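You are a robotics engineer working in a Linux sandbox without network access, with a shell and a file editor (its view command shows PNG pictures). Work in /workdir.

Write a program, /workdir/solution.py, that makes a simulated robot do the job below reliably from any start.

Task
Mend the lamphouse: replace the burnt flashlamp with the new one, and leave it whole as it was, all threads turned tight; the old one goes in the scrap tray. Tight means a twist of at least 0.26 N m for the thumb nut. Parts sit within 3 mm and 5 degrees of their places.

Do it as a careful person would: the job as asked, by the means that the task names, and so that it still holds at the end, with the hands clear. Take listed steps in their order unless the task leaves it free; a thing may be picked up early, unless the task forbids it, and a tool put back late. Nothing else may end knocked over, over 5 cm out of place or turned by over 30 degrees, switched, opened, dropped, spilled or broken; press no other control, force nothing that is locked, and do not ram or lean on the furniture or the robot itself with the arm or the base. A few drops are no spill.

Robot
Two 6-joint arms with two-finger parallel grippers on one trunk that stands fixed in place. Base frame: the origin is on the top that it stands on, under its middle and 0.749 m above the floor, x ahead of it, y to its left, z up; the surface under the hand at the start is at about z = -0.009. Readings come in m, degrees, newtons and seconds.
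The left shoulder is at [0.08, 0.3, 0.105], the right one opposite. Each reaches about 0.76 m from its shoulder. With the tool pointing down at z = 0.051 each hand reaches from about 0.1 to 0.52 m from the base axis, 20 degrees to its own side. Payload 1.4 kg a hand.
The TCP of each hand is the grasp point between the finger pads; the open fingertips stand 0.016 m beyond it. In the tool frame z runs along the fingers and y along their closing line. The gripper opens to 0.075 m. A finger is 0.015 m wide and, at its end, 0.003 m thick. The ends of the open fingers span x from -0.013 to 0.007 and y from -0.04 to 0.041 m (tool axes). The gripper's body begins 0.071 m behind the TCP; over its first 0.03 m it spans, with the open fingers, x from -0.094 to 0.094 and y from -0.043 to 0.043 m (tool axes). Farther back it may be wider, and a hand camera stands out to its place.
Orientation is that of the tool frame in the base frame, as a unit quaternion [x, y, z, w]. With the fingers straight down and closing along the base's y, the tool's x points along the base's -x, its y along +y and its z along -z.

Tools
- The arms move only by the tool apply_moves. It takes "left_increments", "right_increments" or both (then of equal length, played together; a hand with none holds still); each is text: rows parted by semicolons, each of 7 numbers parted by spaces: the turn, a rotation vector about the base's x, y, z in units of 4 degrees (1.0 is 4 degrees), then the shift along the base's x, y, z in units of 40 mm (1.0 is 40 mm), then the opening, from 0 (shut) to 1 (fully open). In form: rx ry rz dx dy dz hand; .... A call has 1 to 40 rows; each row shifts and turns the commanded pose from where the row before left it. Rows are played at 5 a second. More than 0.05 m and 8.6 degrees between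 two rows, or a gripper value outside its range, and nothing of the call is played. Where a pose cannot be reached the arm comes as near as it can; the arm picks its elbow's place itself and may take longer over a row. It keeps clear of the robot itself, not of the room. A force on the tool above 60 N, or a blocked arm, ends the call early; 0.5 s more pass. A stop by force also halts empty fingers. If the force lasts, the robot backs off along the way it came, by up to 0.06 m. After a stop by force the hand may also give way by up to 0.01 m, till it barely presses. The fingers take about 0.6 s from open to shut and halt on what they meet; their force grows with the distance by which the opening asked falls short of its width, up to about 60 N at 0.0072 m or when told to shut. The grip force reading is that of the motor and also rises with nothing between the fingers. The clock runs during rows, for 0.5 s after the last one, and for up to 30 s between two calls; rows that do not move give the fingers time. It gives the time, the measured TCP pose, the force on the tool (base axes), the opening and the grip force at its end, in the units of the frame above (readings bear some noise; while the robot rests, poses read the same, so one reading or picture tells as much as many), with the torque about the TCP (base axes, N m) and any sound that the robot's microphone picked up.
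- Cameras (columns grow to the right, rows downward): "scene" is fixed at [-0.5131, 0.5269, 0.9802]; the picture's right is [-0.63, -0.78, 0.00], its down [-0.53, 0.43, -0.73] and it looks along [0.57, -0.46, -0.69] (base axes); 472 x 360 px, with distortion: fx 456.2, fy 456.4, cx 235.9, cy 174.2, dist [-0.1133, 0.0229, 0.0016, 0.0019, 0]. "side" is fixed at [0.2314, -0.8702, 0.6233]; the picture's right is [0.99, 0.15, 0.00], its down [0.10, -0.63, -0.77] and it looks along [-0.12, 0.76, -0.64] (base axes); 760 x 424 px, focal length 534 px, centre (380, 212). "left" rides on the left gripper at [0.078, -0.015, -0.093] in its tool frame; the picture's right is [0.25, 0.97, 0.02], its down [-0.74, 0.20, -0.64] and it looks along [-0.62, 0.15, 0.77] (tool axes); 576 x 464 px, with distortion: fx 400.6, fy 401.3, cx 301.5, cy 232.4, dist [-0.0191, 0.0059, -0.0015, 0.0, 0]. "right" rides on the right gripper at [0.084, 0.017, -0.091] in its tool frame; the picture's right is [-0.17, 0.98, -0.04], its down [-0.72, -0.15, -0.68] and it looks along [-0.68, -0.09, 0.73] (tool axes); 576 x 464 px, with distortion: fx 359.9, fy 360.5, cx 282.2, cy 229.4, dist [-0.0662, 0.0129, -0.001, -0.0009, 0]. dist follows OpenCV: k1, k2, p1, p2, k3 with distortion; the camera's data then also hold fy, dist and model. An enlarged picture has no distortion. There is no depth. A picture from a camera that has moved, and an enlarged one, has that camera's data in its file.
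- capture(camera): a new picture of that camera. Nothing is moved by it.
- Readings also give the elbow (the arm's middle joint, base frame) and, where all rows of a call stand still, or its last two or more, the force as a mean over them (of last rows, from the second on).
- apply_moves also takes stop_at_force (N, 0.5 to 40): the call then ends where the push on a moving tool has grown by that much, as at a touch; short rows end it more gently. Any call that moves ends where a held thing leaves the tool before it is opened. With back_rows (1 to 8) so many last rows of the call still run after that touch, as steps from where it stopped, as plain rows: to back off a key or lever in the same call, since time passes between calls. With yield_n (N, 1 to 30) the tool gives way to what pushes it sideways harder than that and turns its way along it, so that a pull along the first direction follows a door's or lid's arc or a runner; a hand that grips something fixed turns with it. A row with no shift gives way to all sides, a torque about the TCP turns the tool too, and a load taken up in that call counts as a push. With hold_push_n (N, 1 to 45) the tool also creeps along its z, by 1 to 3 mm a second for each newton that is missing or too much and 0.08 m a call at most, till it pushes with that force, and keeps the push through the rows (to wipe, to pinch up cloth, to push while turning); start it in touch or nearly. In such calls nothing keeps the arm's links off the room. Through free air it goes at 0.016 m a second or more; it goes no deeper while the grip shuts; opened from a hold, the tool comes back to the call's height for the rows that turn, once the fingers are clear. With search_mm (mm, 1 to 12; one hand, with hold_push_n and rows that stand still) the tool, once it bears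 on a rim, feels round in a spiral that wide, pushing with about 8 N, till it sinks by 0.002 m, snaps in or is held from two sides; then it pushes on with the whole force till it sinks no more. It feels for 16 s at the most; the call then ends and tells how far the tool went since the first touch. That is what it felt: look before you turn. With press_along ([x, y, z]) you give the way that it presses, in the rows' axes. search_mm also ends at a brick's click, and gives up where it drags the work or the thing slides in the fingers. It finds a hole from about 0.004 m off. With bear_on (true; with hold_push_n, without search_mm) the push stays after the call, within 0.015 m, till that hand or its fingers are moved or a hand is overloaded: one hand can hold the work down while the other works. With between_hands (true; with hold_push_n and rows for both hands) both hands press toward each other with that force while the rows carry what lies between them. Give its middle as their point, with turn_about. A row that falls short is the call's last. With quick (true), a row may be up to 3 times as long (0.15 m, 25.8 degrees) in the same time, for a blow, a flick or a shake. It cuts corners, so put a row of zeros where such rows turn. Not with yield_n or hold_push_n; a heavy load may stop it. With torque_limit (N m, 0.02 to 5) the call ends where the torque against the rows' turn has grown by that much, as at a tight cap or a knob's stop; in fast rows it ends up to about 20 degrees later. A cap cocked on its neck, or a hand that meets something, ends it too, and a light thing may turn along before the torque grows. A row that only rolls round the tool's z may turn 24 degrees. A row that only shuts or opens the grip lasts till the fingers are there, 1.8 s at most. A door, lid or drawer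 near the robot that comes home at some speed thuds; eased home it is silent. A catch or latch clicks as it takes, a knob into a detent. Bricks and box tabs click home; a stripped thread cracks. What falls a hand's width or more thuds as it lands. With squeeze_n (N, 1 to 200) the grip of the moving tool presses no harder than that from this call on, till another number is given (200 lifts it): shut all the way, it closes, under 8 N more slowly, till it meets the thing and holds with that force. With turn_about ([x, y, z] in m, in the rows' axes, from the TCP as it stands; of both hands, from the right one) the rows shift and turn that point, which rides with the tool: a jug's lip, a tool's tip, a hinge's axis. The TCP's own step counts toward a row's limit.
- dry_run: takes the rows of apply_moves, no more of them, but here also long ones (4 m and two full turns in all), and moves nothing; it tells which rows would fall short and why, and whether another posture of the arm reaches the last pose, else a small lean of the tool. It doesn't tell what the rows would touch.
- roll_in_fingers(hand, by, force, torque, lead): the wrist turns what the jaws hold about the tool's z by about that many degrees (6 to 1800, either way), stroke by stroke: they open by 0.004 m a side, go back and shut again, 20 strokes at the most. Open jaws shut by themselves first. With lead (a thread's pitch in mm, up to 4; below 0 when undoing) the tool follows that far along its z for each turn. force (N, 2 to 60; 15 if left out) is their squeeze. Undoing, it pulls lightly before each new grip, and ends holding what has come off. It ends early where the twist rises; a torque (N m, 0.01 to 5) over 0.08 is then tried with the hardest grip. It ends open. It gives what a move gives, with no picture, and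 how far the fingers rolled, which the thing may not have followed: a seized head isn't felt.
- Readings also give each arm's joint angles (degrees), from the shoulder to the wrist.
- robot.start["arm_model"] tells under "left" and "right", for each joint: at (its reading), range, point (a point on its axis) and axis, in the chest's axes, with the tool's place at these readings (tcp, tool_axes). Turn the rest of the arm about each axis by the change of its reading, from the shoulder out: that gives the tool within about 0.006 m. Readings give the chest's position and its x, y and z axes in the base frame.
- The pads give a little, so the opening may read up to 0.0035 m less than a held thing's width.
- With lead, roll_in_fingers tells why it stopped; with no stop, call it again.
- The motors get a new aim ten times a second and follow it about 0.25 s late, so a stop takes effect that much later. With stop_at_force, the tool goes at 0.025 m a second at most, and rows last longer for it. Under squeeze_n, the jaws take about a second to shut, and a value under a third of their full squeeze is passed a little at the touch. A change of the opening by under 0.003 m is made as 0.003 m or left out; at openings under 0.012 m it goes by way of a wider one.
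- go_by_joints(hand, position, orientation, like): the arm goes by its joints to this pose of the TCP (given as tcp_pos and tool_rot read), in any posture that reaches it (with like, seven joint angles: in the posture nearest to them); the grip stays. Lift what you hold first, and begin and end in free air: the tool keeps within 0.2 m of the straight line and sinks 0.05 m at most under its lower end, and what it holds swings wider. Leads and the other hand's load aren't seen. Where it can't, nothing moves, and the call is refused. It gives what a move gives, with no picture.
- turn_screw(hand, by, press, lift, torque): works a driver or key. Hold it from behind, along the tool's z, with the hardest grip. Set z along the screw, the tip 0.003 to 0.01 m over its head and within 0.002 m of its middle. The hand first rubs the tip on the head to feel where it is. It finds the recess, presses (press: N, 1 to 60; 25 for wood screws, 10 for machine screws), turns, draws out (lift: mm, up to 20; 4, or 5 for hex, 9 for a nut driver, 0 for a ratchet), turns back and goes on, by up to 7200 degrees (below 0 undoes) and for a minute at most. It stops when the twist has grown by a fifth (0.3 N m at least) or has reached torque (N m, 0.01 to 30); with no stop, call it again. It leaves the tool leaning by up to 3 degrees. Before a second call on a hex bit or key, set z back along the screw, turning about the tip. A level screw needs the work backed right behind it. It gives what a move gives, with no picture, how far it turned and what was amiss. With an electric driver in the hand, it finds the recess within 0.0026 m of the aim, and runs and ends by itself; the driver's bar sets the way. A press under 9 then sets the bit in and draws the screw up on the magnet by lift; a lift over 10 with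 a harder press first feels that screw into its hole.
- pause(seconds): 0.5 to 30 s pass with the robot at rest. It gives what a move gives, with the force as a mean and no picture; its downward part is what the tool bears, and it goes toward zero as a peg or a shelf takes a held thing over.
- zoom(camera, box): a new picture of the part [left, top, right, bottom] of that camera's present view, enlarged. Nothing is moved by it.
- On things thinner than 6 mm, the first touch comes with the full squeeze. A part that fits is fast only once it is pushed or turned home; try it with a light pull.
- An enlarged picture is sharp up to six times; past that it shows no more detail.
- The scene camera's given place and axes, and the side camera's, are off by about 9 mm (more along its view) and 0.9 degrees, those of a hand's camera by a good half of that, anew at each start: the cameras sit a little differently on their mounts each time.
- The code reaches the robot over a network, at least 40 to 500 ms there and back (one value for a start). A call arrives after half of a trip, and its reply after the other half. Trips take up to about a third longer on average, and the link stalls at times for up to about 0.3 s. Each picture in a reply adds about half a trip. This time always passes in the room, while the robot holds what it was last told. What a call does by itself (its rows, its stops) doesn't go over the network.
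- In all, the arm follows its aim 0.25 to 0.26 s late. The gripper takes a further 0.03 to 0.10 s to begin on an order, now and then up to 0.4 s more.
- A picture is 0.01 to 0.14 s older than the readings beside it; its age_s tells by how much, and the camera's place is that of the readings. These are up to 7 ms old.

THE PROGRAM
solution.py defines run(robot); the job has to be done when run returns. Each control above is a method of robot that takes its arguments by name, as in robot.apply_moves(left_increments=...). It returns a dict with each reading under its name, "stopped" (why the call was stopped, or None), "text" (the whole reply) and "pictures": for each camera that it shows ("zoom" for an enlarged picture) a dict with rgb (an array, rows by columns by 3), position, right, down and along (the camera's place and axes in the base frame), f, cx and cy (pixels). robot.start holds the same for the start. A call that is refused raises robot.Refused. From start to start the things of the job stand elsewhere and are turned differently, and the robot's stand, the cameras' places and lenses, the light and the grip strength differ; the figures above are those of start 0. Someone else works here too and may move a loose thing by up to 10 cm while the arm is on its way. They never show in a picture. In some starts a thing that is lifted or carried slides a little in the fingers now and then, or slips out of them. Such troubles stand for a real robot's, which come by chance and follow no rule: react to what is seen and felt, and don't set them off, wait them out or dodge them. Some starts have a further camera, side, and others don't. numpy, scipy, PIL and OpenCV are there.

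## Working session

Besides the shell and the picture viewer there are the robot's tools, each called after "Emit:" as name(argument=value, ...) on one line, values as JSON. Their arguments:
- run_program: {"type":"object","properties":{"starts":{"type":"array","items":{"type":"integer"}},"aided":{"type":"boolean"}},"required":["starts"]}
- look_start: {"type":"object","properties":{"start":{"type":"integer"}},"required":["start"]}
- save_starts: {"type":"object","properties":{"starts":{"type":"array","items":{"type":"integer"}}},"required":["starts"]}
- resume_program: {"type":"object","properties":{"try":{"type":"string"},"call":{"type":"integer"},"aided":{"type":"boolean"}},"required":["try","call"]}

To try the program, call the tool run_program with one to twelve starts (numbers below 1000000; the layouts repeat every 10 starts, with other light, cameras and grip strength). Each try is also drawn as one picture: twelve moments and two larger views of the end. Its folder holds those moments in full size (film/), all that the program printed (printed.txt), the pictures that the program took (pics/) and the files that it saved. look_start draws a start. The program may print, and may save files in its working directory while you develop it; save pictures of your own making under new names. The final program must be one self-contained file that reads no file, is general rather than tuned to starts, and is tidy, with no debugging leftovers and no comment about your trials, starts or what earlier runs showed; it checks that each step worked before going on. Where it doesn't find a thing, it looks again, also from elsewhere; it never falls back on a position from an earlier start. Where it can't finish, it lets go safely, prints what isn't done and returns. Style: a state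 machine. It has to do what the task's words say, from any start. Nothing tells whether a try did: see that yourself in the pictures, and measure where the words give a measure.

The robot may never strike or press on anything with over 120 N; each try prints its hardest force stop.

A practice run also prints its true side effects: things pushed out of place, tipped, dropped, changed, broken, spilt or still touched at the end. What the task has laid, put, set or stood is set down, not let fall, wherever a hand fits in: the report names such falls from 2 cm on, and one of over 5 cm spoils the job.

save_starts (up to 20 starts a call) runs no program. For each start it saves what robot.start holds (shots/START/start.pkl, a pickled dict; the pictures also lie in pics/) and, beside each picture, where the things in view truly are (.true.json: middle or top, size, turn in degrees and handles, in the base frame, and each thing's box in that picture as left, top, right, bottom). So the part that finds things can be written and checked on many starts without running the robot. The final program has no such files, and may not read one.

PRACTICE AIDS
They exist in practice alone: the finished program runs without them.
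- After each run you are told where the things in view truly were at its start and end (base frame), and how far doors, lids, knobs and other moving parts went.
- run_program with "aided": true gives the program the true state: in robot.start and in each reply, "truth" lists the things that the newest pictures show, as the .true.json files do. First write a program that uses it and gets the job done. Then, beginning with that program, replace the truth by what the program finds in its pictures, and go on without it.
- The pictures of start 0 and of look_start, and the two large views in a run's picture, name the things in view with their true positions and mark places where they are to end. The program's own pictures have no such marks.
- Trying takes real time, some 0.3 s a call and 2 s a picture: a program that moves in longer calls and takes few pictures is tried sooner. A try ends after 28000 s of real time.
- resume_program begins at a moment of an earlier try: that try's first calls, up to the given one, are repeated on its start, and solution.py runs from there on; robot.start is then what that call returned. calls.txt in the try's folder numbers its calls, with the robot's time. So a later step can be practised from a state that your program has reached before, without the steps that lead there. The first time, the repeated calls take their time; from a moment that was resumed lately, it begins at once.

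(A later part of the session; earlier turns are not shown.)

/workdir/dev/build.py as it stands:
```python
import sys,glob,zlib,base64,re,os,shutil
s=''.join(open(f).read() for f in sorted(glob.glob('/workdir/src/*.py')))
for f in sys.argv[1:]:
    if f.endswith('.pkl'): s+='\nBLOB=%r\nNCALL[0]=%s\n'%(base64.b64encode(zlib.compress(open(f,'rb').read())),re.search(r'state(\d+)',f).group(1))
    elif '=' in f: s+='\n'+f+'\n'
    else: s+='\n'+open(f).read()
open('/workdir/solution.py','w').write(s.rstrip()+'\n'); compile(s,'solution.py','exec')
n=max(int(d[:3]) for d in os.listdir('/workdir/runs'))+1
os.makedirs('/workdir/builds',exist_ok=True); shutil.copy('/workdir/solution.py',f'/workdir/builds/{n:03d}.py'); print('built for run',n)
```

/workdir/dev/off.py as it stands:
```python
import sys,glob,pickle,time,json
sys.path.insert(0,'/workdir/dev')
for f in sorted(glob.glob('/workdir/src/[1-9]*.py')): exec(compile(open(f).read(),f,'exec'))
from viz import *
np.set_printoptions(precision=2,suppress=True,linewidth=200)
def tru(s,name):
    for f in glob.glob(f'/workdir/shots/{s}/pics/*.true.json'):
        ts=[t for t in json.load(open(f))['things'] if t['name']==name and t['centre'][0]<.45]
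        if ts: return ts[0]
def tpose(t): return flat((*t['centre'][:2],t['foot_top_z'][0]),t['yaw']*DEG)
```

```bash
cd /workdir && python3 dev/build.py && wc solution.py && grep -n "open(\|pickle\|truth\|BLOB" solution.py; cat dev/hooks.py; cat dev/fk.sh; sed -n 1,200p dev/fake.py
```

```text
built for run 23
  2196  12556 106577 solution.py
# ---- dev hooks
import pickle as _pk, time as _tm, os as _os, zlib as _zl, base64 as _b64, traceback as _tb, functools as _ft
np.set_printoptions(precision=1,suppress=True,linewidth=200)
LOG=[]; DBG=open(_os.environ.get('DBG','dbg.txt'),'w'); NCALL=[0]; T0=_tm.time(); SIM=[0]; DEPTH=[0]; JOB=[None]; BLOB=None; STOP=None; OVERLAY=[None]
def dbg(*a):
    print(f'[{NCALL[0]} {SIM[0]:.0f}s]'+' '*DEPTH[0],*a,file=DBG,flush=True)
def _slim(r):
    r=dict(r); r.pop('text',None)
    if r.get('pictures'): r['pictures']={c:{k:v for k,v in d.items() if k!='rgb'} for c,d in r['pictures'].items()}
    return r
class Rec:
    def __init__(s,robot):
        s.r=robot; s.start=robot.start; s.Refused=robot.Refused; s.last=dict(robot.start); LOG.append(('start',{},_slim(robot.start)))
    def __getattr__(s,name):
        if name.startswith('__'): raise AttributeError(name)
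        def f(**kw):
            try: r=getattr(s.r,name)(**kw)
            except s.Refused as e:
                NCALL[0]+=1; dbg('REFUSED',name,e); LOG.append((name,kw,{'refused':str(e)})); raise
            NCALL[0]+=1; LOG.append((name,kw,_slim(r))); s.last.update(r); SIM[0]=r.get('time_s',SIM[0])
            odd={k:v for k,v in r.items() if not k.startswith(('left_','right_','chest','truth','text','pictures','time_s','taken')) and v and 'joints allow' not in k}
            if odd and not (name=='dry_run' and not any('short' in k for k in odd)): dbg('!',name,str(odd)[:230])
            return r
        return f
def dump(): _pk.dump(LOG,open('log.pkl','wb')); dbg('real s',int(_tm.time()-T0),'cpu',int(_tm.process_time()))
def truth(robot,name): return [t for t in robot.last.get('truth',[]) if t['name']==name]
def _name(a):
    if isinstance(a,Arm): return a.side[0].upper()
    if isinstance(a,Thing): return a.name.replace(' ','_')
    if isinstance(a,Belief): return 'table'
    if isinstance(a,(bool,np.bool_)): return str(a)
    if isinstance(a,(float,int,np.floating)): return '%.4g'%a
    return ''
def _trace(cls,*names,after=None):
    for n in names:
        raw=cls.__dict__[n]; fn=raw.__func__ if isinstance(raw,staticmethod) else raw
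        def w(*a,_fn=fn,_n=n,**k):
            if not after: dbg(_n,*[x for x in map(_name,a) if x])
            DEPTH[0]+=1
            try: r=_fn(*a,**k)
            except Trouble as e:
                if not getattr(e,'told',0): dbg('TROUBLE',e); e.told=1
                raise
            finally: DEPTH[0]-=1
            if after: dbg(_n,*[x for x in map(_name,a) if x],'->',_name(r),after(r,*a,**k))
            return r
        setattr(cls,n,staticmethod(w) if isinstance(raw,staticmethod) else w)
_mm=lambda d:np.round(d/spread(1,1),1)
_match=Belief.match
def _m(self,picture,camera,things,screens,within):
    m=_match(self,picture,camera,things,screens,within)
    tag=' '.join(f'{t.name.split()[-1][-5:]}={m.share(t):.2f}/{m.count(t)[1].sum():.0f}' for t in things if m.count(t)[1].sum()>0)
    d=np.zeros(6) if m.x is None else offset(inv(things[0].pose())@camera.pose()@pose((0,0,.13)),inv(things[0].pose(m.x))@camera.pose(m.x)@pose((0,0,.13)))/spread(1,1)
    dbg(f'~fit {camera.name} {m.share():.2f} z={m.surprise:.1f} d={np.linalg.norm(d[:3]):.1f}mm/{np.linalg.norm(d[3:]):.1f} |',tag)
    if OVERLAY[0]: OVERLAY[0](picture,m,tag)
    elif m.x is not None and not _os.environ.get('DBG'):
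        d=picture.__dict__.setdefault('fits',{}); key=things[0].name
        if key not in d or m.merit()>d[key][0]+3:
            d[key]=(m.merit(),[(o.pixels,o.support()) for o in m.lines if o.count],tag); im=np.clip(picture.rgb,0,255).astype(np.uint8)
            for _,ls,_ in d.values():
                for px,su in ls:
                    for p,v in zip(px,su): cv2.circle(im,tuple(int(round(x*8)) for x in p),6,(0,255,0) if v>0.2 else (255,0,255),-1,cv2.LINE_AA,3)
            cv2.putText(im,f'{NCALL[0]} '+' '.join(v[2] for v in d.values()),(3,12),0,0.38,(255,255,0),1)
            cv2.imwrite(f'o{NCALL[0]:04d}{camera.name[0]}.jpg',im[:,:,::-1],[cv2.IMWRITE_JPEG_QUALITY,85])
    return m
Belief.match=_m
_trace(Eyes,'overview','inspect','acquaint','find','survey','take_vantage')
_trace(Eyes,'spot',after=lambda r,s,v,t,*a:(t.pose()[:3,3]/MM,round(bearing(t.pose()[:,0])/DEG)) if r else '')
_trace(Room,'go','rest')
_trace(Hands,'approach','refind','straddle','pick','lay','insert','release','back_off','place','bring','set_aside')
_trace(Hands,'clasp',after=lambda r,s,a,p:'gap %.1f of %.1f'%(a.gap/MM,p.width*p.scale()/MM))
_trace(Hands,'adopt',after=lambda r,s,a,p,t,h:f'hold {_mm(offset(spin(EX,np.pi),a.hold()))} q {a.q/DEG}')
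_trace(Hands,'draw_up',after=lambda r,s,a,*x,**k:'push %.1f'%a.push())
_trace(Hands,'touch_down',after=lambda r,a,t:f'push {a.push():.1f} off {_mm(offset(t,a.pose()))}')
_trace(Hands,'wriggle',after=lambda r,a,*x,**k:f'z {a.pose()[2,3]/MM:.1f}')
_trace(Arm,'settle',after=lambda r,a,t,**k:_mm(offset(t,a.pose())))
_trace(Spanner,'undo','run_down','draw_to','regrip','loosen')
_trace(Spanner,'let_go',after=lambda r,s:'')
_trace(Hands,'seek')
_trace(Spanner,'alone','braced',after=lambda r,s,*a:f'{s.arm.side} {s.low/DEG:.0f}..{s.high/DEG:.0f}')
_trace(Spanner,'turn',after=lambda r,s,*a,**k:f'{r} angle {s.angle/DEG:.0f} h {s.height()/MM:.2f} tw {s.twist():.2f} ({s.torques()[0]:.2f} {s.torques()[1]:.2f}) gap {s.arm.gap/MM:.1f} off {_mm(offset(s.tool(s.angle),s.arm.pose()))[:5]} F {np.array(s.arm.robot.last[s.arm.side+"_force"]).round().astype(int)}')
class _P(_pk.Pickler):
    def persistent_id(s,o):
        if isinstance(o,Rec): return 'robot'
        if isinstance(o,np.ndarray) and o.ndim==3 and o.dtype==np.float32 and o.size>1e5: return 'nothing'
        if isinstance(o,type) and globals().get(o.__name__) is o and o.__module__==Belief.__module__: return o.__name__
def save_state(obj,name):
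    with open(name,'wb') as f: _P(f).dump(obj)
def load_state(robot,raw):
    import io
    class U(_pk.Unpickler):
        def persistent_load(s,k): return robot if k=='robot' else None if k=='nothing' else globals()[k]
    return U(io.BytesIO(raw)).load()
TRUE={'lamphouse':'lamphouse body','first thumb nut':'thumb nut','second thumb nut':'thumb nut'}
def compare(job):
    out=[]
    for t in job.room.known([job.room.stand]):
        c=apply(t.placed(),np.mean(t.solid.bounds(),0)); ts=truth(job.robot,TRUE.get(t.name,t.name))
        if ts:
            b=min(ts,key=lambda u:norm(u['centre']-c)); out.append('%s %s'%(t.name.split()[-1][-5:],np.round((c-b['centre'])/MM).astype(int))+(' tilt%d'%b['tilt'] if b['tilt'] and 'flash' not in t.name else ''))
    if out: dbg('ERR',' '.join(out))
class _Stop(BaseException): pass
_step=Job.step
def _s(self):
    if STOP is not None and self.state>=STOP: raise _Stop
    DEPTH[0]=0; compare(self); dbg('=====',self.state,self.STATES[self.state][0],'failures',self.failures,'scale %.3f'%self.room.body.scale())
    if not _os.environ.get('DBG'): save_state(self,f'state{NCALL[0]}.pkl')
    return _step(self)
Job.step=_s
def run(robot):
    robot=Rec(robot)
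    try:
        JOB[0]=load_state(robot,_zl.decompress(_b64.b64decode(BLOB))) if BLOB else Job(robot)
        JOB[0].run()
    except _Stop: pass
    except Exception: dbg(_tb.format_exc()); print(_tb.format_exc()[-150:])
    finally:
        print('sim',SIM[0],'calls',NCALL[0],'real',int(_tm.time()-T0),'cpu',int(_tm.process_time()))
        if not _os.environ.get('DBG'): dump()
#!/bin/bash
# fk.sh move : fake on all ten layouts
cd /workdir/dev; python3 fake.py ${1:--} 0 1 2 3 > /tmp/f1 2>&1 & python3 fake.py ${1:--} 5 6 7 8 9 > /tmp/f2 2>&1; wait; cat /tmp/f1 /tmp/f2 | tail -12 | sed -E 's/(plate|hood|hlamp|nut):[LR]-?[0-9]+ ?//g' | cut -c1-${W:-300}
# kinematic fake: no physics, eyes replaced by truth; tests planning only
from off import *
import traceback,os,off
if os.environ.get('HOOKS'): os.environ['DBG']='/tmp/fakedbg'; exec(open('/workdir/dev/hooks.py').read(),off.__dict__)
class Fake:
    class Refused(Exception): pass
    def __init__(s,k): s.start=pickle.load(open(f'/workdir/shots/{k}/start.pkl','rb')); s.t=0; s.calls=0; s.last=s.start
    def capture(s,camera): return {'pictures':s.start['pictures']}
    def go_by_joints(s,**k): return s.start
def layout(k,move=None,rng=None):
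    L={}
    for n in ('lamphouse body','leaflet','scrap tray','lamp cradle'):
        t=next((t for t in (tru(k%10+10*j,n) for j in range(4)) if t),None)
        L[n]=flat((*t['centre'][:2],0),(wrap(t['yaw']*DEG+np.pi/2,np.pi)-np.pi/2))
        if n=='lamphouse body': sc=t['size'][0]/.23
    return L,sc
def trial(k,move=None,seed=0,verbose=True):
    rb=Fake(k); job=Job(rb); R=job.room; B=R.belief; L,sc=layout(k); B.x[R.body.size]=sc-1; B.random=np.random.default_rng(seed); rng=B.random
    stats={'minclear':1,'rows':0}; paths=[]; notes=[]
    def play(self,aims,gaps=None,**o):
        aims=self.within_limits(np.array(aims),.6*DEG); gaps=np.broadcast_to(self.asked if gaps is None else gaps,len(aims))
        T=self.read_pose(np.vstack([self.aim,aims])); d=offset(T[:-1],T[1:]); f=3 if o.get('quick') else 1
        assert norm(d[:,:3]).max()<.05*f and norm(d[:,3:]).max()<8.6*DEG*f,(norm(d[:,:3]).max(),norm(d[:,3:]).max()/DEG)
        paths.append(T[:,:3,3]); self.aim=self.q=aims[-1]; self.asked=gaps[-1]; self.gap=self.asked if self.asked else self.wide; self.solid=finger_shape(self.gap); rb.t+=.2*len(aims)+.7
    Arm.reaim=lambda s:setattr(s,"adrift",False); Arm.play=play; Arm.refuses=lambda s,p:False; Arm.wide=0
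    def clasp(s,arm,part): arm.wide=part.width*sc; arm.grip(0)
    Hands.clasp=clasp
    def td(arm,target): arm.move(target); return 0
    Hands.touch_down=staticmethod(td)
    Spanner.twist=lambda s,readings=1: (s.height()<1e-5)*.6
    Eyes.look=lambda s,*a,**k: True
    def glance(s,arm): s.bare=R.among_things()
    Eyes.glance=glance; Eyes.measure_fingers=lambda s,a:None
    View.__init__=lambda s,*a:None
    ov=Eyes.__dict__.get('_ov',Eyes.overview); Eyes._ov=ov
    Eyes.overview=lambda s: ov(s)[:0]
    names={R.body:'lamphouse body',R.leaflet:'leaflet',R.tray:'scrap tray',R.cradle:'lamp cradle'}
    def spot(s,views,thing,wrong=()):
        thing.put(B,L[names[thing]],ANYWHERE)
        if thing is R.cradle and move:
            th=getattr(R,move); b0=th.base
            for _ in range(100):
                th.base=pose(rot(EZ*rng.uniform(0,TURN))[0]*rng.uniform(.06,.1))@b0@spin(EZ,rng.uniform(-.3,.3))
                if all(o.distance(th.rim()).min()>.015 for o in R.known(R.pile(th))) and th.base[0,3]>.1: break
            else: th.base=b0
        return True
    Eyes.spot=spot
    go=Room.__dict__.get('_go',Room.go); Room._go=go
    rt=Room.__dict__.get('_rt',Room.route); Room._rt=rt
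    def route(s,arm,goal,margin):
        t0=time.time(); p=rt(s,arm,goal,margin); c=s.clearance(arm,p).min(); stats['minclear']=min(stats['minclear'],c); stats['rows']+=len(p)
        if c<.004 or time.time()-t0>2 or len(p)>60: notes.append('route %s c=%.0f rows=%d %.1fs'%(arm.side,c*1000,len(p),time.time()-t0))
        return p
    Room.route=route
    pk=Hands.__dict__.get('_pk',Hands.pick); Hands._pk=pk
    def pick(s,arm,part,turn,hold): notes.append('%s:%s%.0f'%(part.name.split()[-1][-5:],arm.side[0].upper(),np.arcsin(hold[2,0])/DEG)); pk(s,arm,part,turn,hold)
    Hands.pick=pick
    un=Spanner.__dict__.get('_un',Spanner.undo); Spanner._un=un
    def undo(s): notes.append('stroke%s%.0f'%(s.arm.side[0].upper(),(s.high-s.low)/DEG)); un(s)
    Spanner.undo=undo
    br=Spanner.__dict__.get('_br',Spanner.braced); Spanner._br=br
    def brace(s,n):
        br(s,n)
        if not s.helper: return s
        a,ra=s.arm.bulk(s.arm.solve(s.tool(np.linspace(s.low,s.high,9))),.04); b,rb_=s.helper.arm.bulk(s.helper.arm.q)
        notes.append('brace%s%.0f/%.0fmm'%(s.arm.side[0].upper(),(s.high-s.low)/DEG,min((cdist(x,b)-rb_-ra[:,None]).min() for x in a)/MM))
        return s
    Spanner.braced=brace; R.slippery=bool(os.environ.get('SLIP'))
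    t0=time.time(); im=np.full((325,650,3),255,np.uint8); px=lambda p:np.int32(np.stack([(.65-p[...,1])*500,(.55-p[...,0])*500],-1)); ok='ok'
    def snap():
        im[cv2.resize(job.eyes.bare[::-1,::-1].astype(np.uint8),(650,325))>0]=225
        for th in R.known([R.stand]): cv2.polylines(im,[cv2.convexHull(px(th.rim()))],True,(0,0,0))
        for a in R.arms: cv2.circle(im,tuple(px(a.base).tolist()),20,(0,0,0))
    for name,f in job.STATES:
        try: f(job,R)
        except Trouble as e: ok='FAIL %s: %s'%(name,e); snap(); break
        if 'scrap' in name: snap()
    for p in paths: cv2.polylines(im,[px(p)],False,(255,120,120))
    cv2.putText(im,f'{k} {move}',(3,14),0,.5,(0,0,200))
    print(k,move,seed,ok,'sim %.0fs cpu %.0fs'%(rb.t,time.time()-t0),'clear %.0f'%(stats['minclear']*1000),'rows',stats['rows'],' '.join(notes),flush=True)
    return im
if __name__=='__main__':
    mv=None if sys.argv[1]=='-' else sys.argv[1]
    sheet([trial(k%40,mv,k) for k in map(int,sys.argv[2:])],3,'/workdir/view/m.png')
```

Emit:
run_program(starts=[71,72,73,74,75,76,77,78,79,80,81,82], aided=false)

```text
start 71: the program ran to its end; ended at 1399 s after 1021 calls; force stops 0; side effects: none; picture: runs/023_start71/film.png
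truly, at the start (base frame, m): lamphouse body middle [0.182, 0.236, 0.028], turned -112.0 degrees; new flashlamp middle [0.244, 0.429, 0.009], turned 28.0 degrees; reflector hood middle [0.182, 0.236, 0.035], turned -112.0 degrees; clamp plate middle [0.182, 0.236, 0.056], turned -112.0 degrees; thumb nut middle [0.211, 0.309, 0.063], turned -112.0 degrees; thumb nut middle [0.152, 0.163, 0.064], turned 12.0 degrees; scrap top [0.163, -0.085, -0.006], turned -101.0 degrees; leaflet middle [0.378, 0.164, 0.123], turned -102.0 degrees; lamp cradle middle [0.244, 0.428, 0.0], turned -152.0 degrees; leaflet middle [0.584, 0.177, 0.123], turned 78.0 degrees; white tray middle [0.669, -0.435, 0.004], turned 78.0 degrees; scrap tray middle [0.163, -0.085, 0.004], turned -101.0 degrees; grating case middle [0.742, -0.183, 0.004], turned 161.0 degrees; yellow coax plug middle [0.04, -0.433, -0.002], turned -102.0 degrees
truly, at the end (base frame, m): lamphouse body middle [0.181, 0.236, 0.028], turned -112.0 degrees; new flashlamp middle [0.181, 0.237, 0.035], turned 68.0 degrees; reflector hood middle [0.182, 0.236, 0.035], turned -112.0 degrees; clamp plate middle [0.181, 0.236, 0.056], turned -112.0 degrees; thumb nut middle [0.211, 0.309, 0.063], turned 56.0 degrees; thumb nut middle [0.151, 0.163, 0.063], turned -84.0 degrees; burnt flashlamp middle [0.158, -0.083, 0.0], turned 78.0 degrees; scrap top [0.158, -0.084, -0.006], turned -101.0 degrees; lamp cradle middle [0.244, 0.428, 0.0], turned -152.0 degrees; yellow coax plug middle [0.04, -0.433, -0.002], turned -102.0 degrees; yellow coax plug middle [0.029, -0.483, -0.002], turned -102.0 degrees; yellow coax lead middle [-0.067, -0.437, -0.007]; leaflet middle [0.378, 0.164, 0.123], turned -102.0 degrees; scrap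 tray middle [0.158, -0.084, 0.004], turned -101.0 degrees
truly, parts that move: white flat box inner wall turns from 90 (shut) to 0 (open) degrees: 0 at the start, 0 to 0 on the way, 0 at the end
The lamphouse is mended.

start 72: the program ran to its end; ended at 1624 s after 1025 calls; force stops 0; side effects: none; picture: runs/023_start72/film.png
truly, at the start (base frame, m): lamphouse body middle [0.153, 0.0, 0.036], turned -82.0 degrees; new flashlamp middle [0.186, 0.252, 0.015], turned 129.0 degrees; reflector hood middle [0.153, 0.0, 0.044], turned -82.0 degrees; clamp plate middle [0.153, 0.0, 0.068], turned -82.0 degrees; thumb nut middle [0.14, 0.089, 0.078], turned -164.0 degrees; thumb nut middle [0.166, -0.088, 0.077], turned 45.0 degrees; scrap top [0.239, -0.321, -0.002], turned -78.0 degrees; lamp cradle middle [0.187, 0.252, 0.004], turned -51.0 degrees; scrap tray middle [0.239, -0.321, 0.007], turned -78.0 degrees; leaflet middle [0.353, -0.034, 0.127], turned -81.0 degrees; leaflet middle [0.541, 0.052, 0.127], turned 99.0 degrees; yellow coax plug middle [0.252, -0.712, 0.001], turned -81.0 degrees; cage parts tray middle [0.443, 0.607, 0.012], turned -112.0 degrees; yellow coax plug middle [0.26, -0.763, 0.001], turned -81.0 degrees; yellow coax lead middle [0.154, -0.754, -0.003]
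truly, at the end (base frame, m): lamphouse body middle [0.152, 0.001, 0.036], turned -87.0 degrees; new flashlamp middle [0.152, 0.001, 0.044], turned 93.0 degrees; reflector hood middle [0.152, 0.0, 0.044], turned -87.0 degrees; clamp plate middle [0.152, 0.001, 0.068], turned -87.0 degrees; thumb nut middle [0.148, 0.09, 0.076], turned -144.0 degrees; thumb nut middle [0.156, -0.088, 0.076], turned -163.0 degrees; burnt flashlamp middle [0.238, -0.322, 0.004], turned -78.0 degrees; scrap top [0.238, -0.321, -0.002], turned -78.0 degrees; scrap tray middle [0.238, -0.321, 0.007], turned -78.0 degrees; lamp cradle middle [0.187, 0.252, 0.004], turned -51.0 degrees; yellow coax plug middle [0.252, -0.712, 0.001], turned -81.0 degrees; yellow coax lead middle [0.154, -0.754, -0.003]; yellow coax plug middle [0.26, -0.763, 0.001], turned -81.0 degrees; cage parts tray middle [0.443, 0.607, 0.012], turned -112.0 degrees; cage plate middle [0.089, 0.856, 0.0], turned -77.0 degrees; cage plate middle [0.183, 0.871, 0.0], turned -87.0 degrees
truly, parts that move: white flat box left lid wing turns from 90 (shut) to 0 (open) degrees: 0 at the start, 0 to 0 on the way, 0 at the end
While trying to try both thumb nuts again: the lamphouse turns along with the first thumb nut.
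The lamphouse is mended.

start 73: the program ran to its end; ended at 1310 s after 987 calls; force stops 0; side effects: none; picture: runs/023_start73/film.png
truly, at the start (base frame, m): lamphouse body middle [0.16, 0.123, 0.04], turned -100.0 degrees; new flashlamp middle [0.212, 0.374, 0.018], turned 72.0 degrees; reflector hood middle [0.16, 0.123, 0.048], turned -100.0 degrees; clamp plate middle [0.16, 0.123, 0.073], turned -100.0 degrees; thumb nut middle [0.175, 0.213, 0.082], turned 171.0 degrees; thumb nut middle [0.145, 0.033, 0.08], turned -100.0 degrees; scrap top [0.18, -0.135, 0.0], turned -96.0 degrees; lamp cradle middle [0.213, 0.374, 0.007], turned -108.0 degrees; leaflet middle [0.389, 0.102, 0.129], turned -101.0 degrees; scrap tray middle [0.18, -0.135, 0.01], turned -96.0 degrees; leaflet middle [0.595, 0.117, 0.129], turned 79.0 degrees; white flat box left front ear middle [0.703, -0.098, -0.002], turned to -0.0 degrees (shut 90.0, open 0.0); white tray middle [0.67, -0.544, 0.011], turned 52.0 degrees; grating case middle [0.774, -0.256, 0.011], turned -160.0 degrees; yellow coax plug middle [0.057, -0.498, 0.003], turned -101.0 degrees; white flat box inner wall middle [0.792, -0.174, -0.002], turned to 0.0 degrees (shut 90.0, open 0.0)
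truly, at the end (base frame, m): lamphouse body middle [0.159, 0.123, 0.04], turned -99.0 degrees; new flashlamp middle [0.16, 0.124, 0.048], turned -99.0 degrees; reflector hood middle [0.16, 0.124, 0.048], turned -100.0 degrees; clamp plate middle [0.16, 0.124, 0.073], turned -100.0 degrees; thumb nut middle [0.175, 0.214, 0.08], turned 105.0 degrees; thumb nut middle [0.144, 0.033, 0.08], turned -110.0 degrees; burnt flashlamp middle [0.179, -0.135, 0.007], turned -96.0 degrees; scrap top [0.18, -0.135, 0.0], turned -96.0 degrees; yellow coax plug middle [0.057, -0.498, 0.003], turned -101.0 degrees; lamp cradle middle [0.212, 0.374, 0.007], turned -108.0 degrees; yellow coax plug middle [0.047, -0.549, 0.003], turned -101.0 degrees; yellow coax lead middle [-0.05, -0.503, -0.001]; scrap tray middle [0.18, -0.135, 0.01], turned -96.0 degrees; leaflet middle [0.389, 0.102, 0.129], turned -101.0 degrees
truly, parts that move: white flat box left front ear turns from 90 (shut) to 0 (open) degrees: -0 at the start, -0 to -0 on the way, -0 at the end; white flat box inner wall turns from 90 (shut) to 0 (open) degrees: 0 at the start, 0 to 0 on the way, 0 at the end; white flat box left lid wing turns from 90 (shut) to 0 (open) degrees: 0 at the start, 0 to 0 on the way, 0 at the end
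The lamphouse is mended.

start 74: the program ran to its end; ended at 1516 s after 999 calls; force stops 0; side effects: none; picture: runs/023_start74/film.png
truly, at the start (base frame, m): 
truly, at the end (base frame, m): lamphouse body middle [0.203, 0.116, 0.035], turned -108.0 degrees; new flashlamp middle [0.203, 0.115, 0.042], turned -108.0 degrees; reflector hood middle [0.204, 0.116, 0.042], turned -108.0 degrees; clamp plate middle [0.203, 0.115, 0.064], turned -108.0 degrees; thumb nut middle [0.228, 0.193, 0.07], turned 63.0 degrees; thumb nut middle [0.178, 0.039, 0.07], turned -87.0 degrees; burnt flashlamp middle [0.188, -0.206, 0.006], turned -94.0 degrees; scrap top [0.188, -0.205, 0.0], turned -94.0 degrees; yellow coax plug middle [0.076, -0.575, 0.003], turned -100.0 degrees; lamp cradle middle [0.274, 0.338, 0.006], turned -103.0 degrees; yellow coax plug middle [0.067, -0.626, 0.003], turned -100.0 degrees; yellow coax lead middle [-0.03, -0.583, -0.001]; scrap tray middle [0.188, -0.205, 0.009], turned -94.0 degrees
truly, parts that move: white flat box left front ear turns from 90 (shut) to 0 (open) degrees: -0 at the start, -0 to -0 on the way, -0 at the end; white flat box inner wall turns from 90 (shut) to 0 (open) degrees: 0 at the start, 0 to 0 on the way, 0 at the end; white flat box left side turns from 90 (shut) to 0 (open) degrees: -0 at the start, -0 to -0 on the way, -0 at the end; white flat box wall top turns from 90 (shut) to 0 (open) degrees: -0 at the start, -0 to -0 on the way, -0 at the end
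While trying to tighten the first thumb nut: the lamphouse turns along with the first thumb nut.
The lamphouse is mended.

start 75: the program ran to its end; ended at 1400 s after 1042 calls; force stops 0; side effects: none; picture: runs/023_start75/film.png
truly, at the start (base frame, m): lamphouse body middle [0.186, 0.088, 0.034], turned -91.0 degrees; new flashlamp middle [0.187, 0.361, 0.015], turned 99.0 degrees; reflector hood middle [0.186, 0.088, 0.041], turned -91.0 degrees; clamp plate middle [0.186, 0.089, 0.063], turned -91.0 degrees; thumb nut middle [0.188, 0.169, 0.069], turned -91.0 degrees; thumb nut middle [0.185, 0.008, 0.07], turned 151.0 degrees; scrap top [0.206, -0.189, 0.0], turned -92.0 degrees; lamp cradle middle [0.187, 0.361, 0.005], turned -81.0 degrees; scrap tray middle [0.206, -0.189, 0.01], turned -92.0 degrees; leaflet middle [0.378, 0.084, 0.128], turned -92.0 degrees; leaflet middle [0.579, 0.13, 0.128], turned 88.0 degrees; white flat box left front ear middle [0.72, -0.065, -0.003], turned to -0.0 degrees (shut 90.0, open 0.0); white tray middle [0.765, -0.458, 0.011], turned 88.0 degrees
truly, at the end (base frame, m): lamphouse body middle [0.177, 0.091, 0.034], turned -96.0 degrees; new flashlamp middle [0.177, 0.091, 0.041], turned -96.0 degrees; reflector hood middle [0.178, 0.091, 0.041], turned -96.0 degrees; clamp plate middle [0.178, 0.091, 0.063], turned -96.0 degrees; thumb nut middle [0.185, 0.171, 0.07], turned 19.0 degrees; thumb nut middle [0.169, 0.011, 0.069], turned 31.0 degrees; burnt flashlamp middle [0.207, -0.192, 0.006], turned -92.0 degrees; scrap top [0.206, -0.189, 0.0], turned -92.0 degrees; yellow coax plug middle [0.144, -0.561, 0.003], turned -92.0 degrees; lamp cradle middle [0.185, 0.361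, 0.005], turned -82.0 degrees; yellow coax plug middle [0.142, -0.613, 0.003], turned -92.0 degrees; yellow coax lead middle [0.04, -0.583, -0.002]; scrap tray middle [0.206, -0.189, 0.01], turned -92.0 degrees; leaflet middle [0.378, 0.084, 0.128], turned -92.0 degrees
truly, parts that move: white flat box left front ear turns from 90 (shut) to 0 (open) degrees: -0 at the start, -0 to -0 on the way, -0 at the end
While trying to tighten the second thumb nut: the lamphouse turns along with the second thumb nut.
The lamphouse is mended.

start 76: the program ran to its end; ended at 1432 s after 926 calls; force stops 0; side effects: none; picture: runs/023_start76/film.png
truly, at the start (base frame, m): lamphouse body middle [0.231, 0.127, 0.038], turned -105.0 degrees; new flashlamp middle [0.25, 0.413, 0.016], turned 79.0 degrees; reflector hood middle [0.231, 0.127, 0.046], turned -105.0 degrees; clamp plate middle [0.231, 0.127, 0.071], turned -105.0 degrees; thumb nut middle [0.254, 0.215, 0.078], turned -105.0 degrees; thumb nut middle [0.208, 0.039, 0.079], turned -126.0 degrees; scrap top [0.189, -0.157, -0.001], turned -94.0 degrees; lamp cradle middle [0.251, 0.412, 0.006], turned -101.0 degrees; leaflet middle [0.395, 0.089, 0.127], turned -101.0 degrees; scrap tray middle [0.189, -0.157, 0.009], turned -94.0 degrees; leaflet middle [0.6, 0.105, 0.127], turned 79.0 degrees; grating case middle [0.783, -0.252, 0.008], turned 172.0 degrees; yellow coax plug middle [0.067, -0.513, 0.002], turned -101.0 degrees; white tray middle [0.742, -0.517, 0.011], turned 112.0 degrees; white flat box inner wall middle [0.799, -0.185, -0.004], turned to 0.0 degrees (shut 90.0, open 0.0); white flat box wall top middle [0.805, -0.157, -0.004], turned to -0.0 degrees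 (shut 90.0, open 0.0)
truly, at the end (base frame, m): lamphouse body middle [0.23, 0.127, 0.038], turned -105.0 degrees; new flashlamp middle [0.231, 0.127, 0.046], turned -104.0 degrees; reflector hood middle [0.231, 0.127, 0.046], turned -105.0 degrees; clamp plate middle [0.23, 0.127, 0.071], turned -105.0 degrees; thumb nut middle [0.253, 0.215, 0.078], turned -146.0 degrees; thumb nut middle [0.207, 0.039, 0.078], turned 4.0 degrees; burnt flashlamp middle [0.192, -0.158, 0.005], turned -94.0 degrees; scrap top [0.189, -0.157, -0.001], turned -94.0 degrees; yellow coax plug middle [0.067, -0.513, 0.002], turned -101.0 degrees; lamp cradle middle [0.251, 0.412, 0.006], turned -101.0 degrees; yellow coax plug middle [0.057, -0.564, 0.002], turned -101.0 degrees; yellow coax lead middle [-0.04, -0.519, -0.003]; scrap tray middle [0.189, -0.157, 0.009], turned -94.0 degrees
truly, parts that move: white flat box inner wall turns from 90 (shut) to 0 (open) degrees: 0 at the start, 0 to 0 on the way, 0 at the end; white flat box wall top turns from 90 (shut) to 0 (open) degrees: -0 at the start, -0 to -0 on the way, -0 at the end; white flat box left front ear turns from 90 (shut) to 0 (open) degrees: -0 at the start, -0 to -0 on the way, -0 at the end
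The lamphouse is mended.

start 77: the program ran to its end; ended at 1415 s after 1018 calls; force stops 0; side effects: none; picture: runs/023_start77/film.png
truly, at the start (base frame, m): lamphouse body middle [0.135, 0.062, 0.032], turned -102.0 degrees; new flashlamp middle [0.196, 0.397, 0.011], turned 110.0 degrees; reflector hood middle [0.135, 0.062, 0.04], turned -102.0 degrees; clamp plate middle [0.135, 0.062, 0.064], turned -102.0 degrees; thumb nut middle [0.154, 0.147, 0.071], turned -102.0 degrees; thumb nut middle [0.116, -0.024, 0.072], turned 102.0 degrees; scrap top [0.207, -0.234, -0.005], turned -93.0 degrees; lamp cradle middle [0.196, 0.396, 0.001], turned -70.0 degrees; scrap tray middle [0.207, -0.234, 0.005], turned -93.0 degrees; leaflet middle [0.373, 0.061, 0.123], turned -91.0 degrees; leaflet middle [0.573, 0.112, 0.123], turned 89.0 degrees; yellow coax plug middle [0.155, -0.59, -0.002], turned -91.0 degrees; white flat box left front ear middle [0.718, -0.079, -0.008], turned to -0.0 degrees (shut 90.0, open 0.0); white tray middle [0.773, -0.471, 0.007], turned 89.0 degrees; grating case middle [0.814, -0.25, 0.005], turned 125.0 degrees; yellow coax plug middle [0.154, -0.642, -0.002], turned -91.0 degrees
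truly, at the end (base frame, m): lamphouse body middle [0.135, 0.062, 0.032], turned -102.0 degrees; new flashlamp middle [0.135, 0.061, 0.04], turned -103.0 degrees; reflector hood middle [0.134, 0.062, 0.04], turned -103.0 degrees; clamp plate middle [0.135, 0.063, 0.063], turned -102.0 degrees; thumb nut middle [0.153, 0.147, 0.071], turned 125.0 degrees; thumb nut middle [0.116, -0.024, 0.071], turned -125.0 degrees; burnt flashlamp middle [0.206, -0.234, 0.001], turned -93.0 degrees; scrap top [0.206, -0.235, -0.005], turned -93.0 degrees; lamp cradle middle [0.195, 0.396, 0.001], turned -70.0 degrees; yellow coax plug middle [0.155, -0.59, -0.002], turned -91.0 degrees; yellow coax plug middle [0.154, -0.642, -0.002], turned -91.0 degrees; yellow coax lead middle [0.051, -0.614, -0.007]; scrap tray middle [0.206, -0.235, 0.005], turned -93.0 degrees
truly, parts that move: white flat box left front ear turns from 90 (shut) to 0 (open) degrees: -0 at the start, -0 to -0 on the way, -0 at the end; white flat box left lid wing turns from 90 (shut) to 0 (open) degrees: 0 at the start, 0 to 0 on the way, 0 at the end
While trying to fit the reflector hood: the aim has moved.
The lamphouse is mended.

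start 78: the program ran to its end; ended at 1626 s after 963 calls; force stops 0; side effects: none; picture: runs/023_start78/film.png
truly, at the start (base frame, m): lamphouse body middle [0.207, 0.04, 0.037], turned -103.0 degrees; new flashlamp middle [0.285, 0.358, 0.017], turned 132.0 degrees; reflector hood middle [0.207, 0.04, 0.044], turned -103.0 degrees; clamp plate middle [0.207, 0.04, 0.067], turned -103.0 degrees; thumb nut middle [0.226, 0.122, 0.076], turned 125.0 degrees; thumb nut middle [0.187, -0.042, 0.075], turned 174.0 degrees; scrap top [0.198, -0.227, 0.001], turned -91.0 degrees; lamp cradle middle [0.285, 0.358, 0.007], turned -48.0 degrees; scrap tray middle [0.198, -0.227, 0.011], turned -91.0 degrees; leaflet middle [0.381, 0.045, 0.13], turned -96.0 degrees; leaflet middle [0.584, 0.08, 0.13], turned 84.0 degrees; grating case middle [0.807, -0.316, 0.01], turned 129.0 degrees; white flat box inner wall middle [0.809, -0.191, -0.002], turned to 0.0 degrees (shut 90.0, open 0.0); white flat box left side middle [0.724, -0.017, -0.002], turned to -0.0 degrees (shut 90.0, open 0.0)
truly, at the end (base frame, m): lamphouse body middle [0.207, 0.04, 0.037], turned -104.0 degrees; new flashlamp middle [0.206, 0.041, 0.044], turned -103.0 degrees; reflector hood middle [0.207, 0.04, 0.044], turned -104.0 degrees; clamp plate middle [0.206, 0.041, 0.067], turned -103.0 degrees; thumb nut middle [0.226, 0.122, 0.074], turned -123.0 degrees; thumb nut middle [0.187, -0.042, 0.074], turned -70.0 degrees; burnt flashlamp middle [0.199, -0.228, 0.007], turned -91.0 degrees; scrap top [0.193, -0.227, 0.001], turned -91.0 degrees; yellow coax plug middle [0.109, -0.585, 0.004], turned -96.0 degrees; lamp cradle middle [0.283, 0.357, 0.007],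 turned -49.0 degrees; yellow coax plug middle [0.104, -0.636, 0.004], turned -96.0 degrees; yellow coax lead middle [0.003, -0.6, 0.0]; scrap tray middle [0.193, -0.227, 0.011], turned -91.0 degrees
truly, parts that move: white flat box inner wall turns from 90 (shut) to 0 (open) degrees: 0 at the start, 0 to 0 on the way, 0 at the end; white flat box left side turns from 90 (shut) to 0 (open) degrees: -0 at the start, -0 to -0 on the way, -0 at the end; white flat box left front ear turns from 90 (shut) to 0 (open) degrees: -0 at the start, -0 to -0 on the way, -0 at the end
The lamphouse is mended.

start 79: the program ran to its end; ended at 1488 s after 971 calls; force stops 0; side effects: none; picture: runs/023_start79/film.png
truly, at the start (base frame, m): lamphouse body middle [0.236, 0.177, 0.037], turned -107.0 degrees; new flashlamp middle [0.23, 0.421, 0.015], turned 56.0 degrees; reflector hood middle [0.236, 0.177, 0.045], turned -107.0 degrees; clamp plate middle [0.236, 0.177, 0.07], turned -107.0 degrees; thumb nut middle [0.262, 0.264, 0.078], turned 35.0 degrees; thumb nut middle [0.209, 0.09, 0.078], turned 35.0 degrees; scrap top [0.168, -0.105, -0.002], turned -105.0 degrees; lamp cradle middle [0.23, 0.421, 0.005], turned -124.0 degrees; leaflet middle [0.395, 0.125, 0.127], turned -105.0 degrees; scrap tray middle [0.168, -0.105, 0.007], turned -105.0 degrees; white tray middle [0.627, -0.511, 0.008], turned 103.0 degrees; leaflet middle [0.601, 0.127, 0.127], turned 75.0 degrees; grating case middle [0.732, -0.283, 0.008], turned 138.0 degrees; white flat box left front ear middle [0.696, -0.094, -0.005], turned to -0.0 degrees (shut 90.0, open 0.0); yellow coax plug middle [0.027, -0.455, 0.001], turned -105.0 degrees; white flat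 box inner wall middle [0.78, -0.175, -0.005], turned to 0.0 degrees (shut 90.0, open 0.0)
truly, at the end (base frame, m): lamphouse body middle [0.215, 0.18, 0.037], turned -120.0 degrees; new flashlamp middle [0.215, 0.18, 0.045], turned 60.0 degrees; reflector hood middle [0.216, 0.18, 0.045], turned -120.0 degrees; clamp plate middle [0.216, 0.179, 0.07], turned -120.0 degrees; thumb nut middle [0.261, 0.258, 0.077], turned 23.0 degrees; thumb nut middle [0.169, 0.102, 0.077], turned -62.0 degrees; burnt flashlamp middle [0.167, -0.105, 0.004], turned 75.0 degrees; scrap top [0.167, -0.104, -0.002], turned -105.0 degrees; lamp cradle middle [0.23, 0.421, 0.005], turned -124.0 degrees; yellow coax plug middle [0.027, -0.455, 0.001], turned -105.0 degrees; yellow coax plug middle [0.014, -0.505, 0.001], turned -105.0 degrees; yellow coax lead middle [-0.08, -0.453, -0.003]; scrap tray middle [0.167, -0.104, 0.007], turned -105.0 degrees; leaflet middle [0.395, 0.125, 0.127], turned -105.0 degrees
truly, parts that move: white flat box left front ear turns from 90 (shut) to 0 (open) degrees: -0 at the start, -0 to -0 on the way, -0 at the end; white flat box inner wall turns from 90 (shut) to 0 (open) degrees: 0 at the start, 0 to 0 on the way, 0 at the end
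While trying to tighten the first thumb nut: the lamphouse turns along with the first thumb nut.
The lamphouse is mended.

start 80: the program ran to its end; ended at 1610 s after 1183 calls; force stops 0; side effects: none; picture: runs/023_start80/film.png
truly, at the start (base frame, m): lamphouse body middle [0.197, -0.145, 0.033], turned -71.0 degrees; new flashlamp middle [0.114, 0.125, 0.012], turned 58.0 degrees; reflector hood middle [0.197, -0.145, 0.04], turned -71.0 degrees; clamp plate middle [0.197, -0.145, 0.064], turned -71.0 degrees; thumb nut middle [0.169, -0.062, 0.073], turned 103.0 degrees; thumb nut middle [0.226, -0.227, 0.072], turned -31.0 degrees; scrap top [0.269, -0.371, -0.005], turned -78.0 degrees; scrap tray middle [0.269, -0.371, 0.005], turned -78.0 degrees; leaflet middle [0.379, -0.069, 0.124], turned -81.0 degrees; leaflet middle [0.567, 0.015, 0.124], turned 99.0 degrees; lamp cradle middle [0.114, 0.125, 0.001], turned -122.0 degrees; white flat box left lid wing middle [0.705, 0.168, -0.007], turned to 0.0 degrees (shut 90.0, open 0.0); cage parts tray middle [0.528, 0.611, 0.008], turned -81.0 degrees; white flat box lid flap middle [0.782, 0.275, -0.007], turned to 0.0 degrees (shut 90.0, open 0.0); white flat box lid middle [0.796, 0.179, -0.007], turned to 0.0 degrees (shut 90.0, open 0.0)
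truly, at the end (base frame, m): lamphouse body middle [0.202, -0.143, 0.033], turned -76.0 degrees; new flashlamp middle [0.202, -0.144, 0.04], turned 104.0 degrees; reflector hood middle [0.202, -0.144, 0.04], turned -75.0 degrees; clamp plate middle [0.202, -0.143, 0.064], turned -76.0 degrees; thumb nut middle [0.18, -0.059, 0.071], turned 102.0 degrees; thumb nut middle [0.223, -0.228, 0.071], turned 15.0 degrees; burnt flashlamp middle [0.264, -0.373, 0.001], turned 102.0 degrees; scrap top [0.265, -0.372, -0.005], turned -78.0 degrees; scrap tray middle [0.265, -0.372, 0.005], turned -78.0 degrees; yellow coax plug middle [0.273, -0.747, -0.002], turned -81.0 degrees; yellow coax lead middle [0.174, -0.788, -0.006]; lamp cradle middle [0.114, 0.125, 0.001], turned -122.0 degrees; yellow coax plug middle [0.281, -0.798, -0.002], turned -81.0 degrees; cage plate middle [0.216, 0.837, -0.003], turned -87.0 degrees; cage parts tray middle [0.528, 0.611, 0.008], turned -81.0 degrees; head plate middle [0.31, 0.851, 0.0], turned -78.0 degrees
truly, parts that move: white flat box left lid wing turns from 90 (shut) to 0 (open) degrees: 0 at the start, 0 to 0 on the way, 0 at the end; white flat box lid flap turns from 90 (shut) to 0 (open) degrees: 0 at the start, 0 to 0 on the way, 0 at the end; white flat box lid turns from 90 (shut) to 0 (open) degrees: 0 at the start, 0 to 0 on the way, 0 at the end; white flat box left front ear turns from 90 (shut) to 0 (open) degrees: -0 at the start, -0 to -0 on the way, -0 at the end
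While trying to take off the second thumb nut: the right hand was stopped: stopped in row 25 (right hand): the held thing left the tool; the commanded pose is now the measured one.
While trying to fit the reflector hood: the aim has moved.
While trying to try both thumb nuts again: the lamphouse turns along with the first thumb nut.
The lamphouse is mended.

start 81: the program ran to its end; ended at 1206 s after 1038 calls; force stops 0; side effects: none; picture: runs/023_start81/film.png
truly, at the start (base frame, m): lamphouse body middle [0.182, 0.236, 0.028], turned -112.0 degrees; new flashlamp middle [0.244, 0.429, 0.009], turned 28.0 degrees; reflector hood middle [0.182, 0.236, 0.035], turned -112.0 degrees; clamp plate middle [0.182, 0.236, 0.056], turned -112.0 degrees; thumb nut middle [0.211, 0.309, 0.063], turned -112.0 degrees; thumb nut middle [0.152, 0.163, 0.064], turned 12.0 degrees; scrap top [0.163, -0.085, -0.006], turned -101.0 degrees; leaflet middle [0.378, 0.164, 0.123], turned -102.0 degrees; lamp cradle middle [0.244, 0.428, 0.0], turned -152.0 degrees; leaflet middle [0.584, 0.177, 0.123], turned 78.0 degrees; white tray middle [0.669, -0.435, 0.004], turned 78.0 degrees; scrap tray middle [0.163, -0.085, 0.004], turned -101.0 degrees; grating case middle [0.742, -0.183, 0.004], turned 161.0 degrees; white flat box left front ear middle [0.69, -0.039, -0.008], turned to -0.0 degrees (shut 90.0, open 0.0); white flat box inner wall middle [0.778, -0.117, -0.008], turned to 0.0 degrees (shut 90.0, open 0.0)
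truly, at the end (base frame, m): lamphouse body middle [0.181, 0.236, 0.028], turned -112.0 degrees; new flashlamp middle [0.182, 0.237, 0.035], turned 68.0 degrees; reflector hood middle [0.181, 0.237, 0.035], turned -112.0 degrees; clamp plate middle [0.181, 0.235, 0.056], turned -112.0 degrees; thumb nut middle [0.211, 0.309, 0.063], turned 40.0 degrees; thumb nut middle [0.152, 0.163, 0.063], turned -180.0 degrees; burnt flashlamp middle [0.163, -0.086, 0.0], turned 78.0 degrees; scrap top [0.162, -0.085, -0.006], turned -101.0 degrees; lamp cradle middle [0.244, 0.43, 0.0], turned -152.0 degrees; yellow coax plug middle [0.029, -0.483, -0.002], turned -102.0 degrees; yellow coax lead middle [-0.067, -0.437, -0.007]; leaflet middle [0.378, 0.164, 0.123], turned -102.0 degrees; scrap tray middle [0.162, -0.085, 0.004], turned -101.0 degrees
truly, parts that move: white flat box left front ear turns from 90 (shut) to 0 (open) degrees: -0 at the start, -0 to -0 on the way, -0 at the end; white flat box inner wall turns from 90 (shut) to 0 (open) degrees: 0 at the start, 0 to 0 on the way, 0 at the end
The lamphouse is mended.

start 82: the program ran to its end; ended at 1274 s after 992 calls; force stops 0; side effects: none; picture: runs/023_start82/film.png
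truly, at the start (base frame, m): lamphouse body middle [0.153, 0.0, 0.036], turned -82.0 degrees; new flashlamp middle [0.186, 0.252, 0.015], turned 129.0 degrees; reflector hood middle [0.153, 0.0, 0.044], turned -82.0 degrees; clamp plate middle [0.153, 0.0, 0.068], turned -82.0 degrees; thumb nut middle [0.14, 0.089, 0.078], turned -164.0 degrees; thumb nut middle [0.166, -0.088, 0.077], turned 45.0 degrees; scrap top [0.239, -0.321, -0.002], turned -78.0 degrees; lamp cradle middle [0.187, 0.252, 0.004], turned -51.0 degrees; scrap tray middle [0.239, -0.321, 0.007], turned -78.0 degrees; leaflet middle [0.353, -0.034, 0.127], turned -81.0 degrees; leaflet middle [0.541, 0.052, 0.127], turned 99.0 degrees; yellow coax plug middle [0.252, -0.712, 0.001], turned -81.0 degrees; cage parts tray middle [0.443, 0.607, 0.012], turned -112.0 degrees; yellow coax plug middle [0.26, -0.763, 0.001], turned -81.0 degrees; white flat box left lid wing middle [0.677, 0.206, -0.005], turned to 0.0 degrees (shut 90.0, open 0.0); yellow coax lead middle [0.154, -0.754, -0.003]
truly, at the end (base frame, m): lamphouse body middle [0.152, 0.0, 0.036], turned -82.0 degrees; reflector hood middle [0.152, 0.0, 0.044], turned -82.0 degrees; clamp plate middle [0.152, 0.0, 0.068], turned -82.0 degrees; thumb nut middle [0.14, 0.089, 0.076], turned -147.0 degrees; thumb nut middle [0.165, -0.088, 0.076], turned -114.0 degrees; burnt flashlamp middle [0.239, -0.32, 0.004], turned -78.0 degrees; scrap top [0.24, -0.321, -0.002], turned -78.0 degrees; scrap tray middle [0.24, -0.321, 0.007], turned -78.0 degrees; lamp cradle middle [0.187, 0.253, 0.004], turned -51.0 degrees; yellow coax plug middle [0.252, -0.712, 0.001], turned -81.0 degrees; yellow coax lead middle [0.154, -0.754, -0.003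]; cage parts tray middle [0.443, 0.607, 0.012], turned -112.0 degrees; yellow coax plug middle [0.26, -0.763, 0.001], turned -81.0 degrees; cage plate middle [0.089, 0.856, 0.0], turned -77.0 degrees; cage plate middle [0.183, 0.871, 0.0], turned -87.0 degrees
truly, parts that move: white flat box left lid wing turns from 90 (shut) to 0 (open) degrees: 0 at the start, 0 to 0 on the way, 0 at the end; white flat box left front ear turns from 90 (shut) to 0 (open) degrees: -0 at the start, -0 to -0 on the way, -0 at the end
The lamphouse is mended.
```

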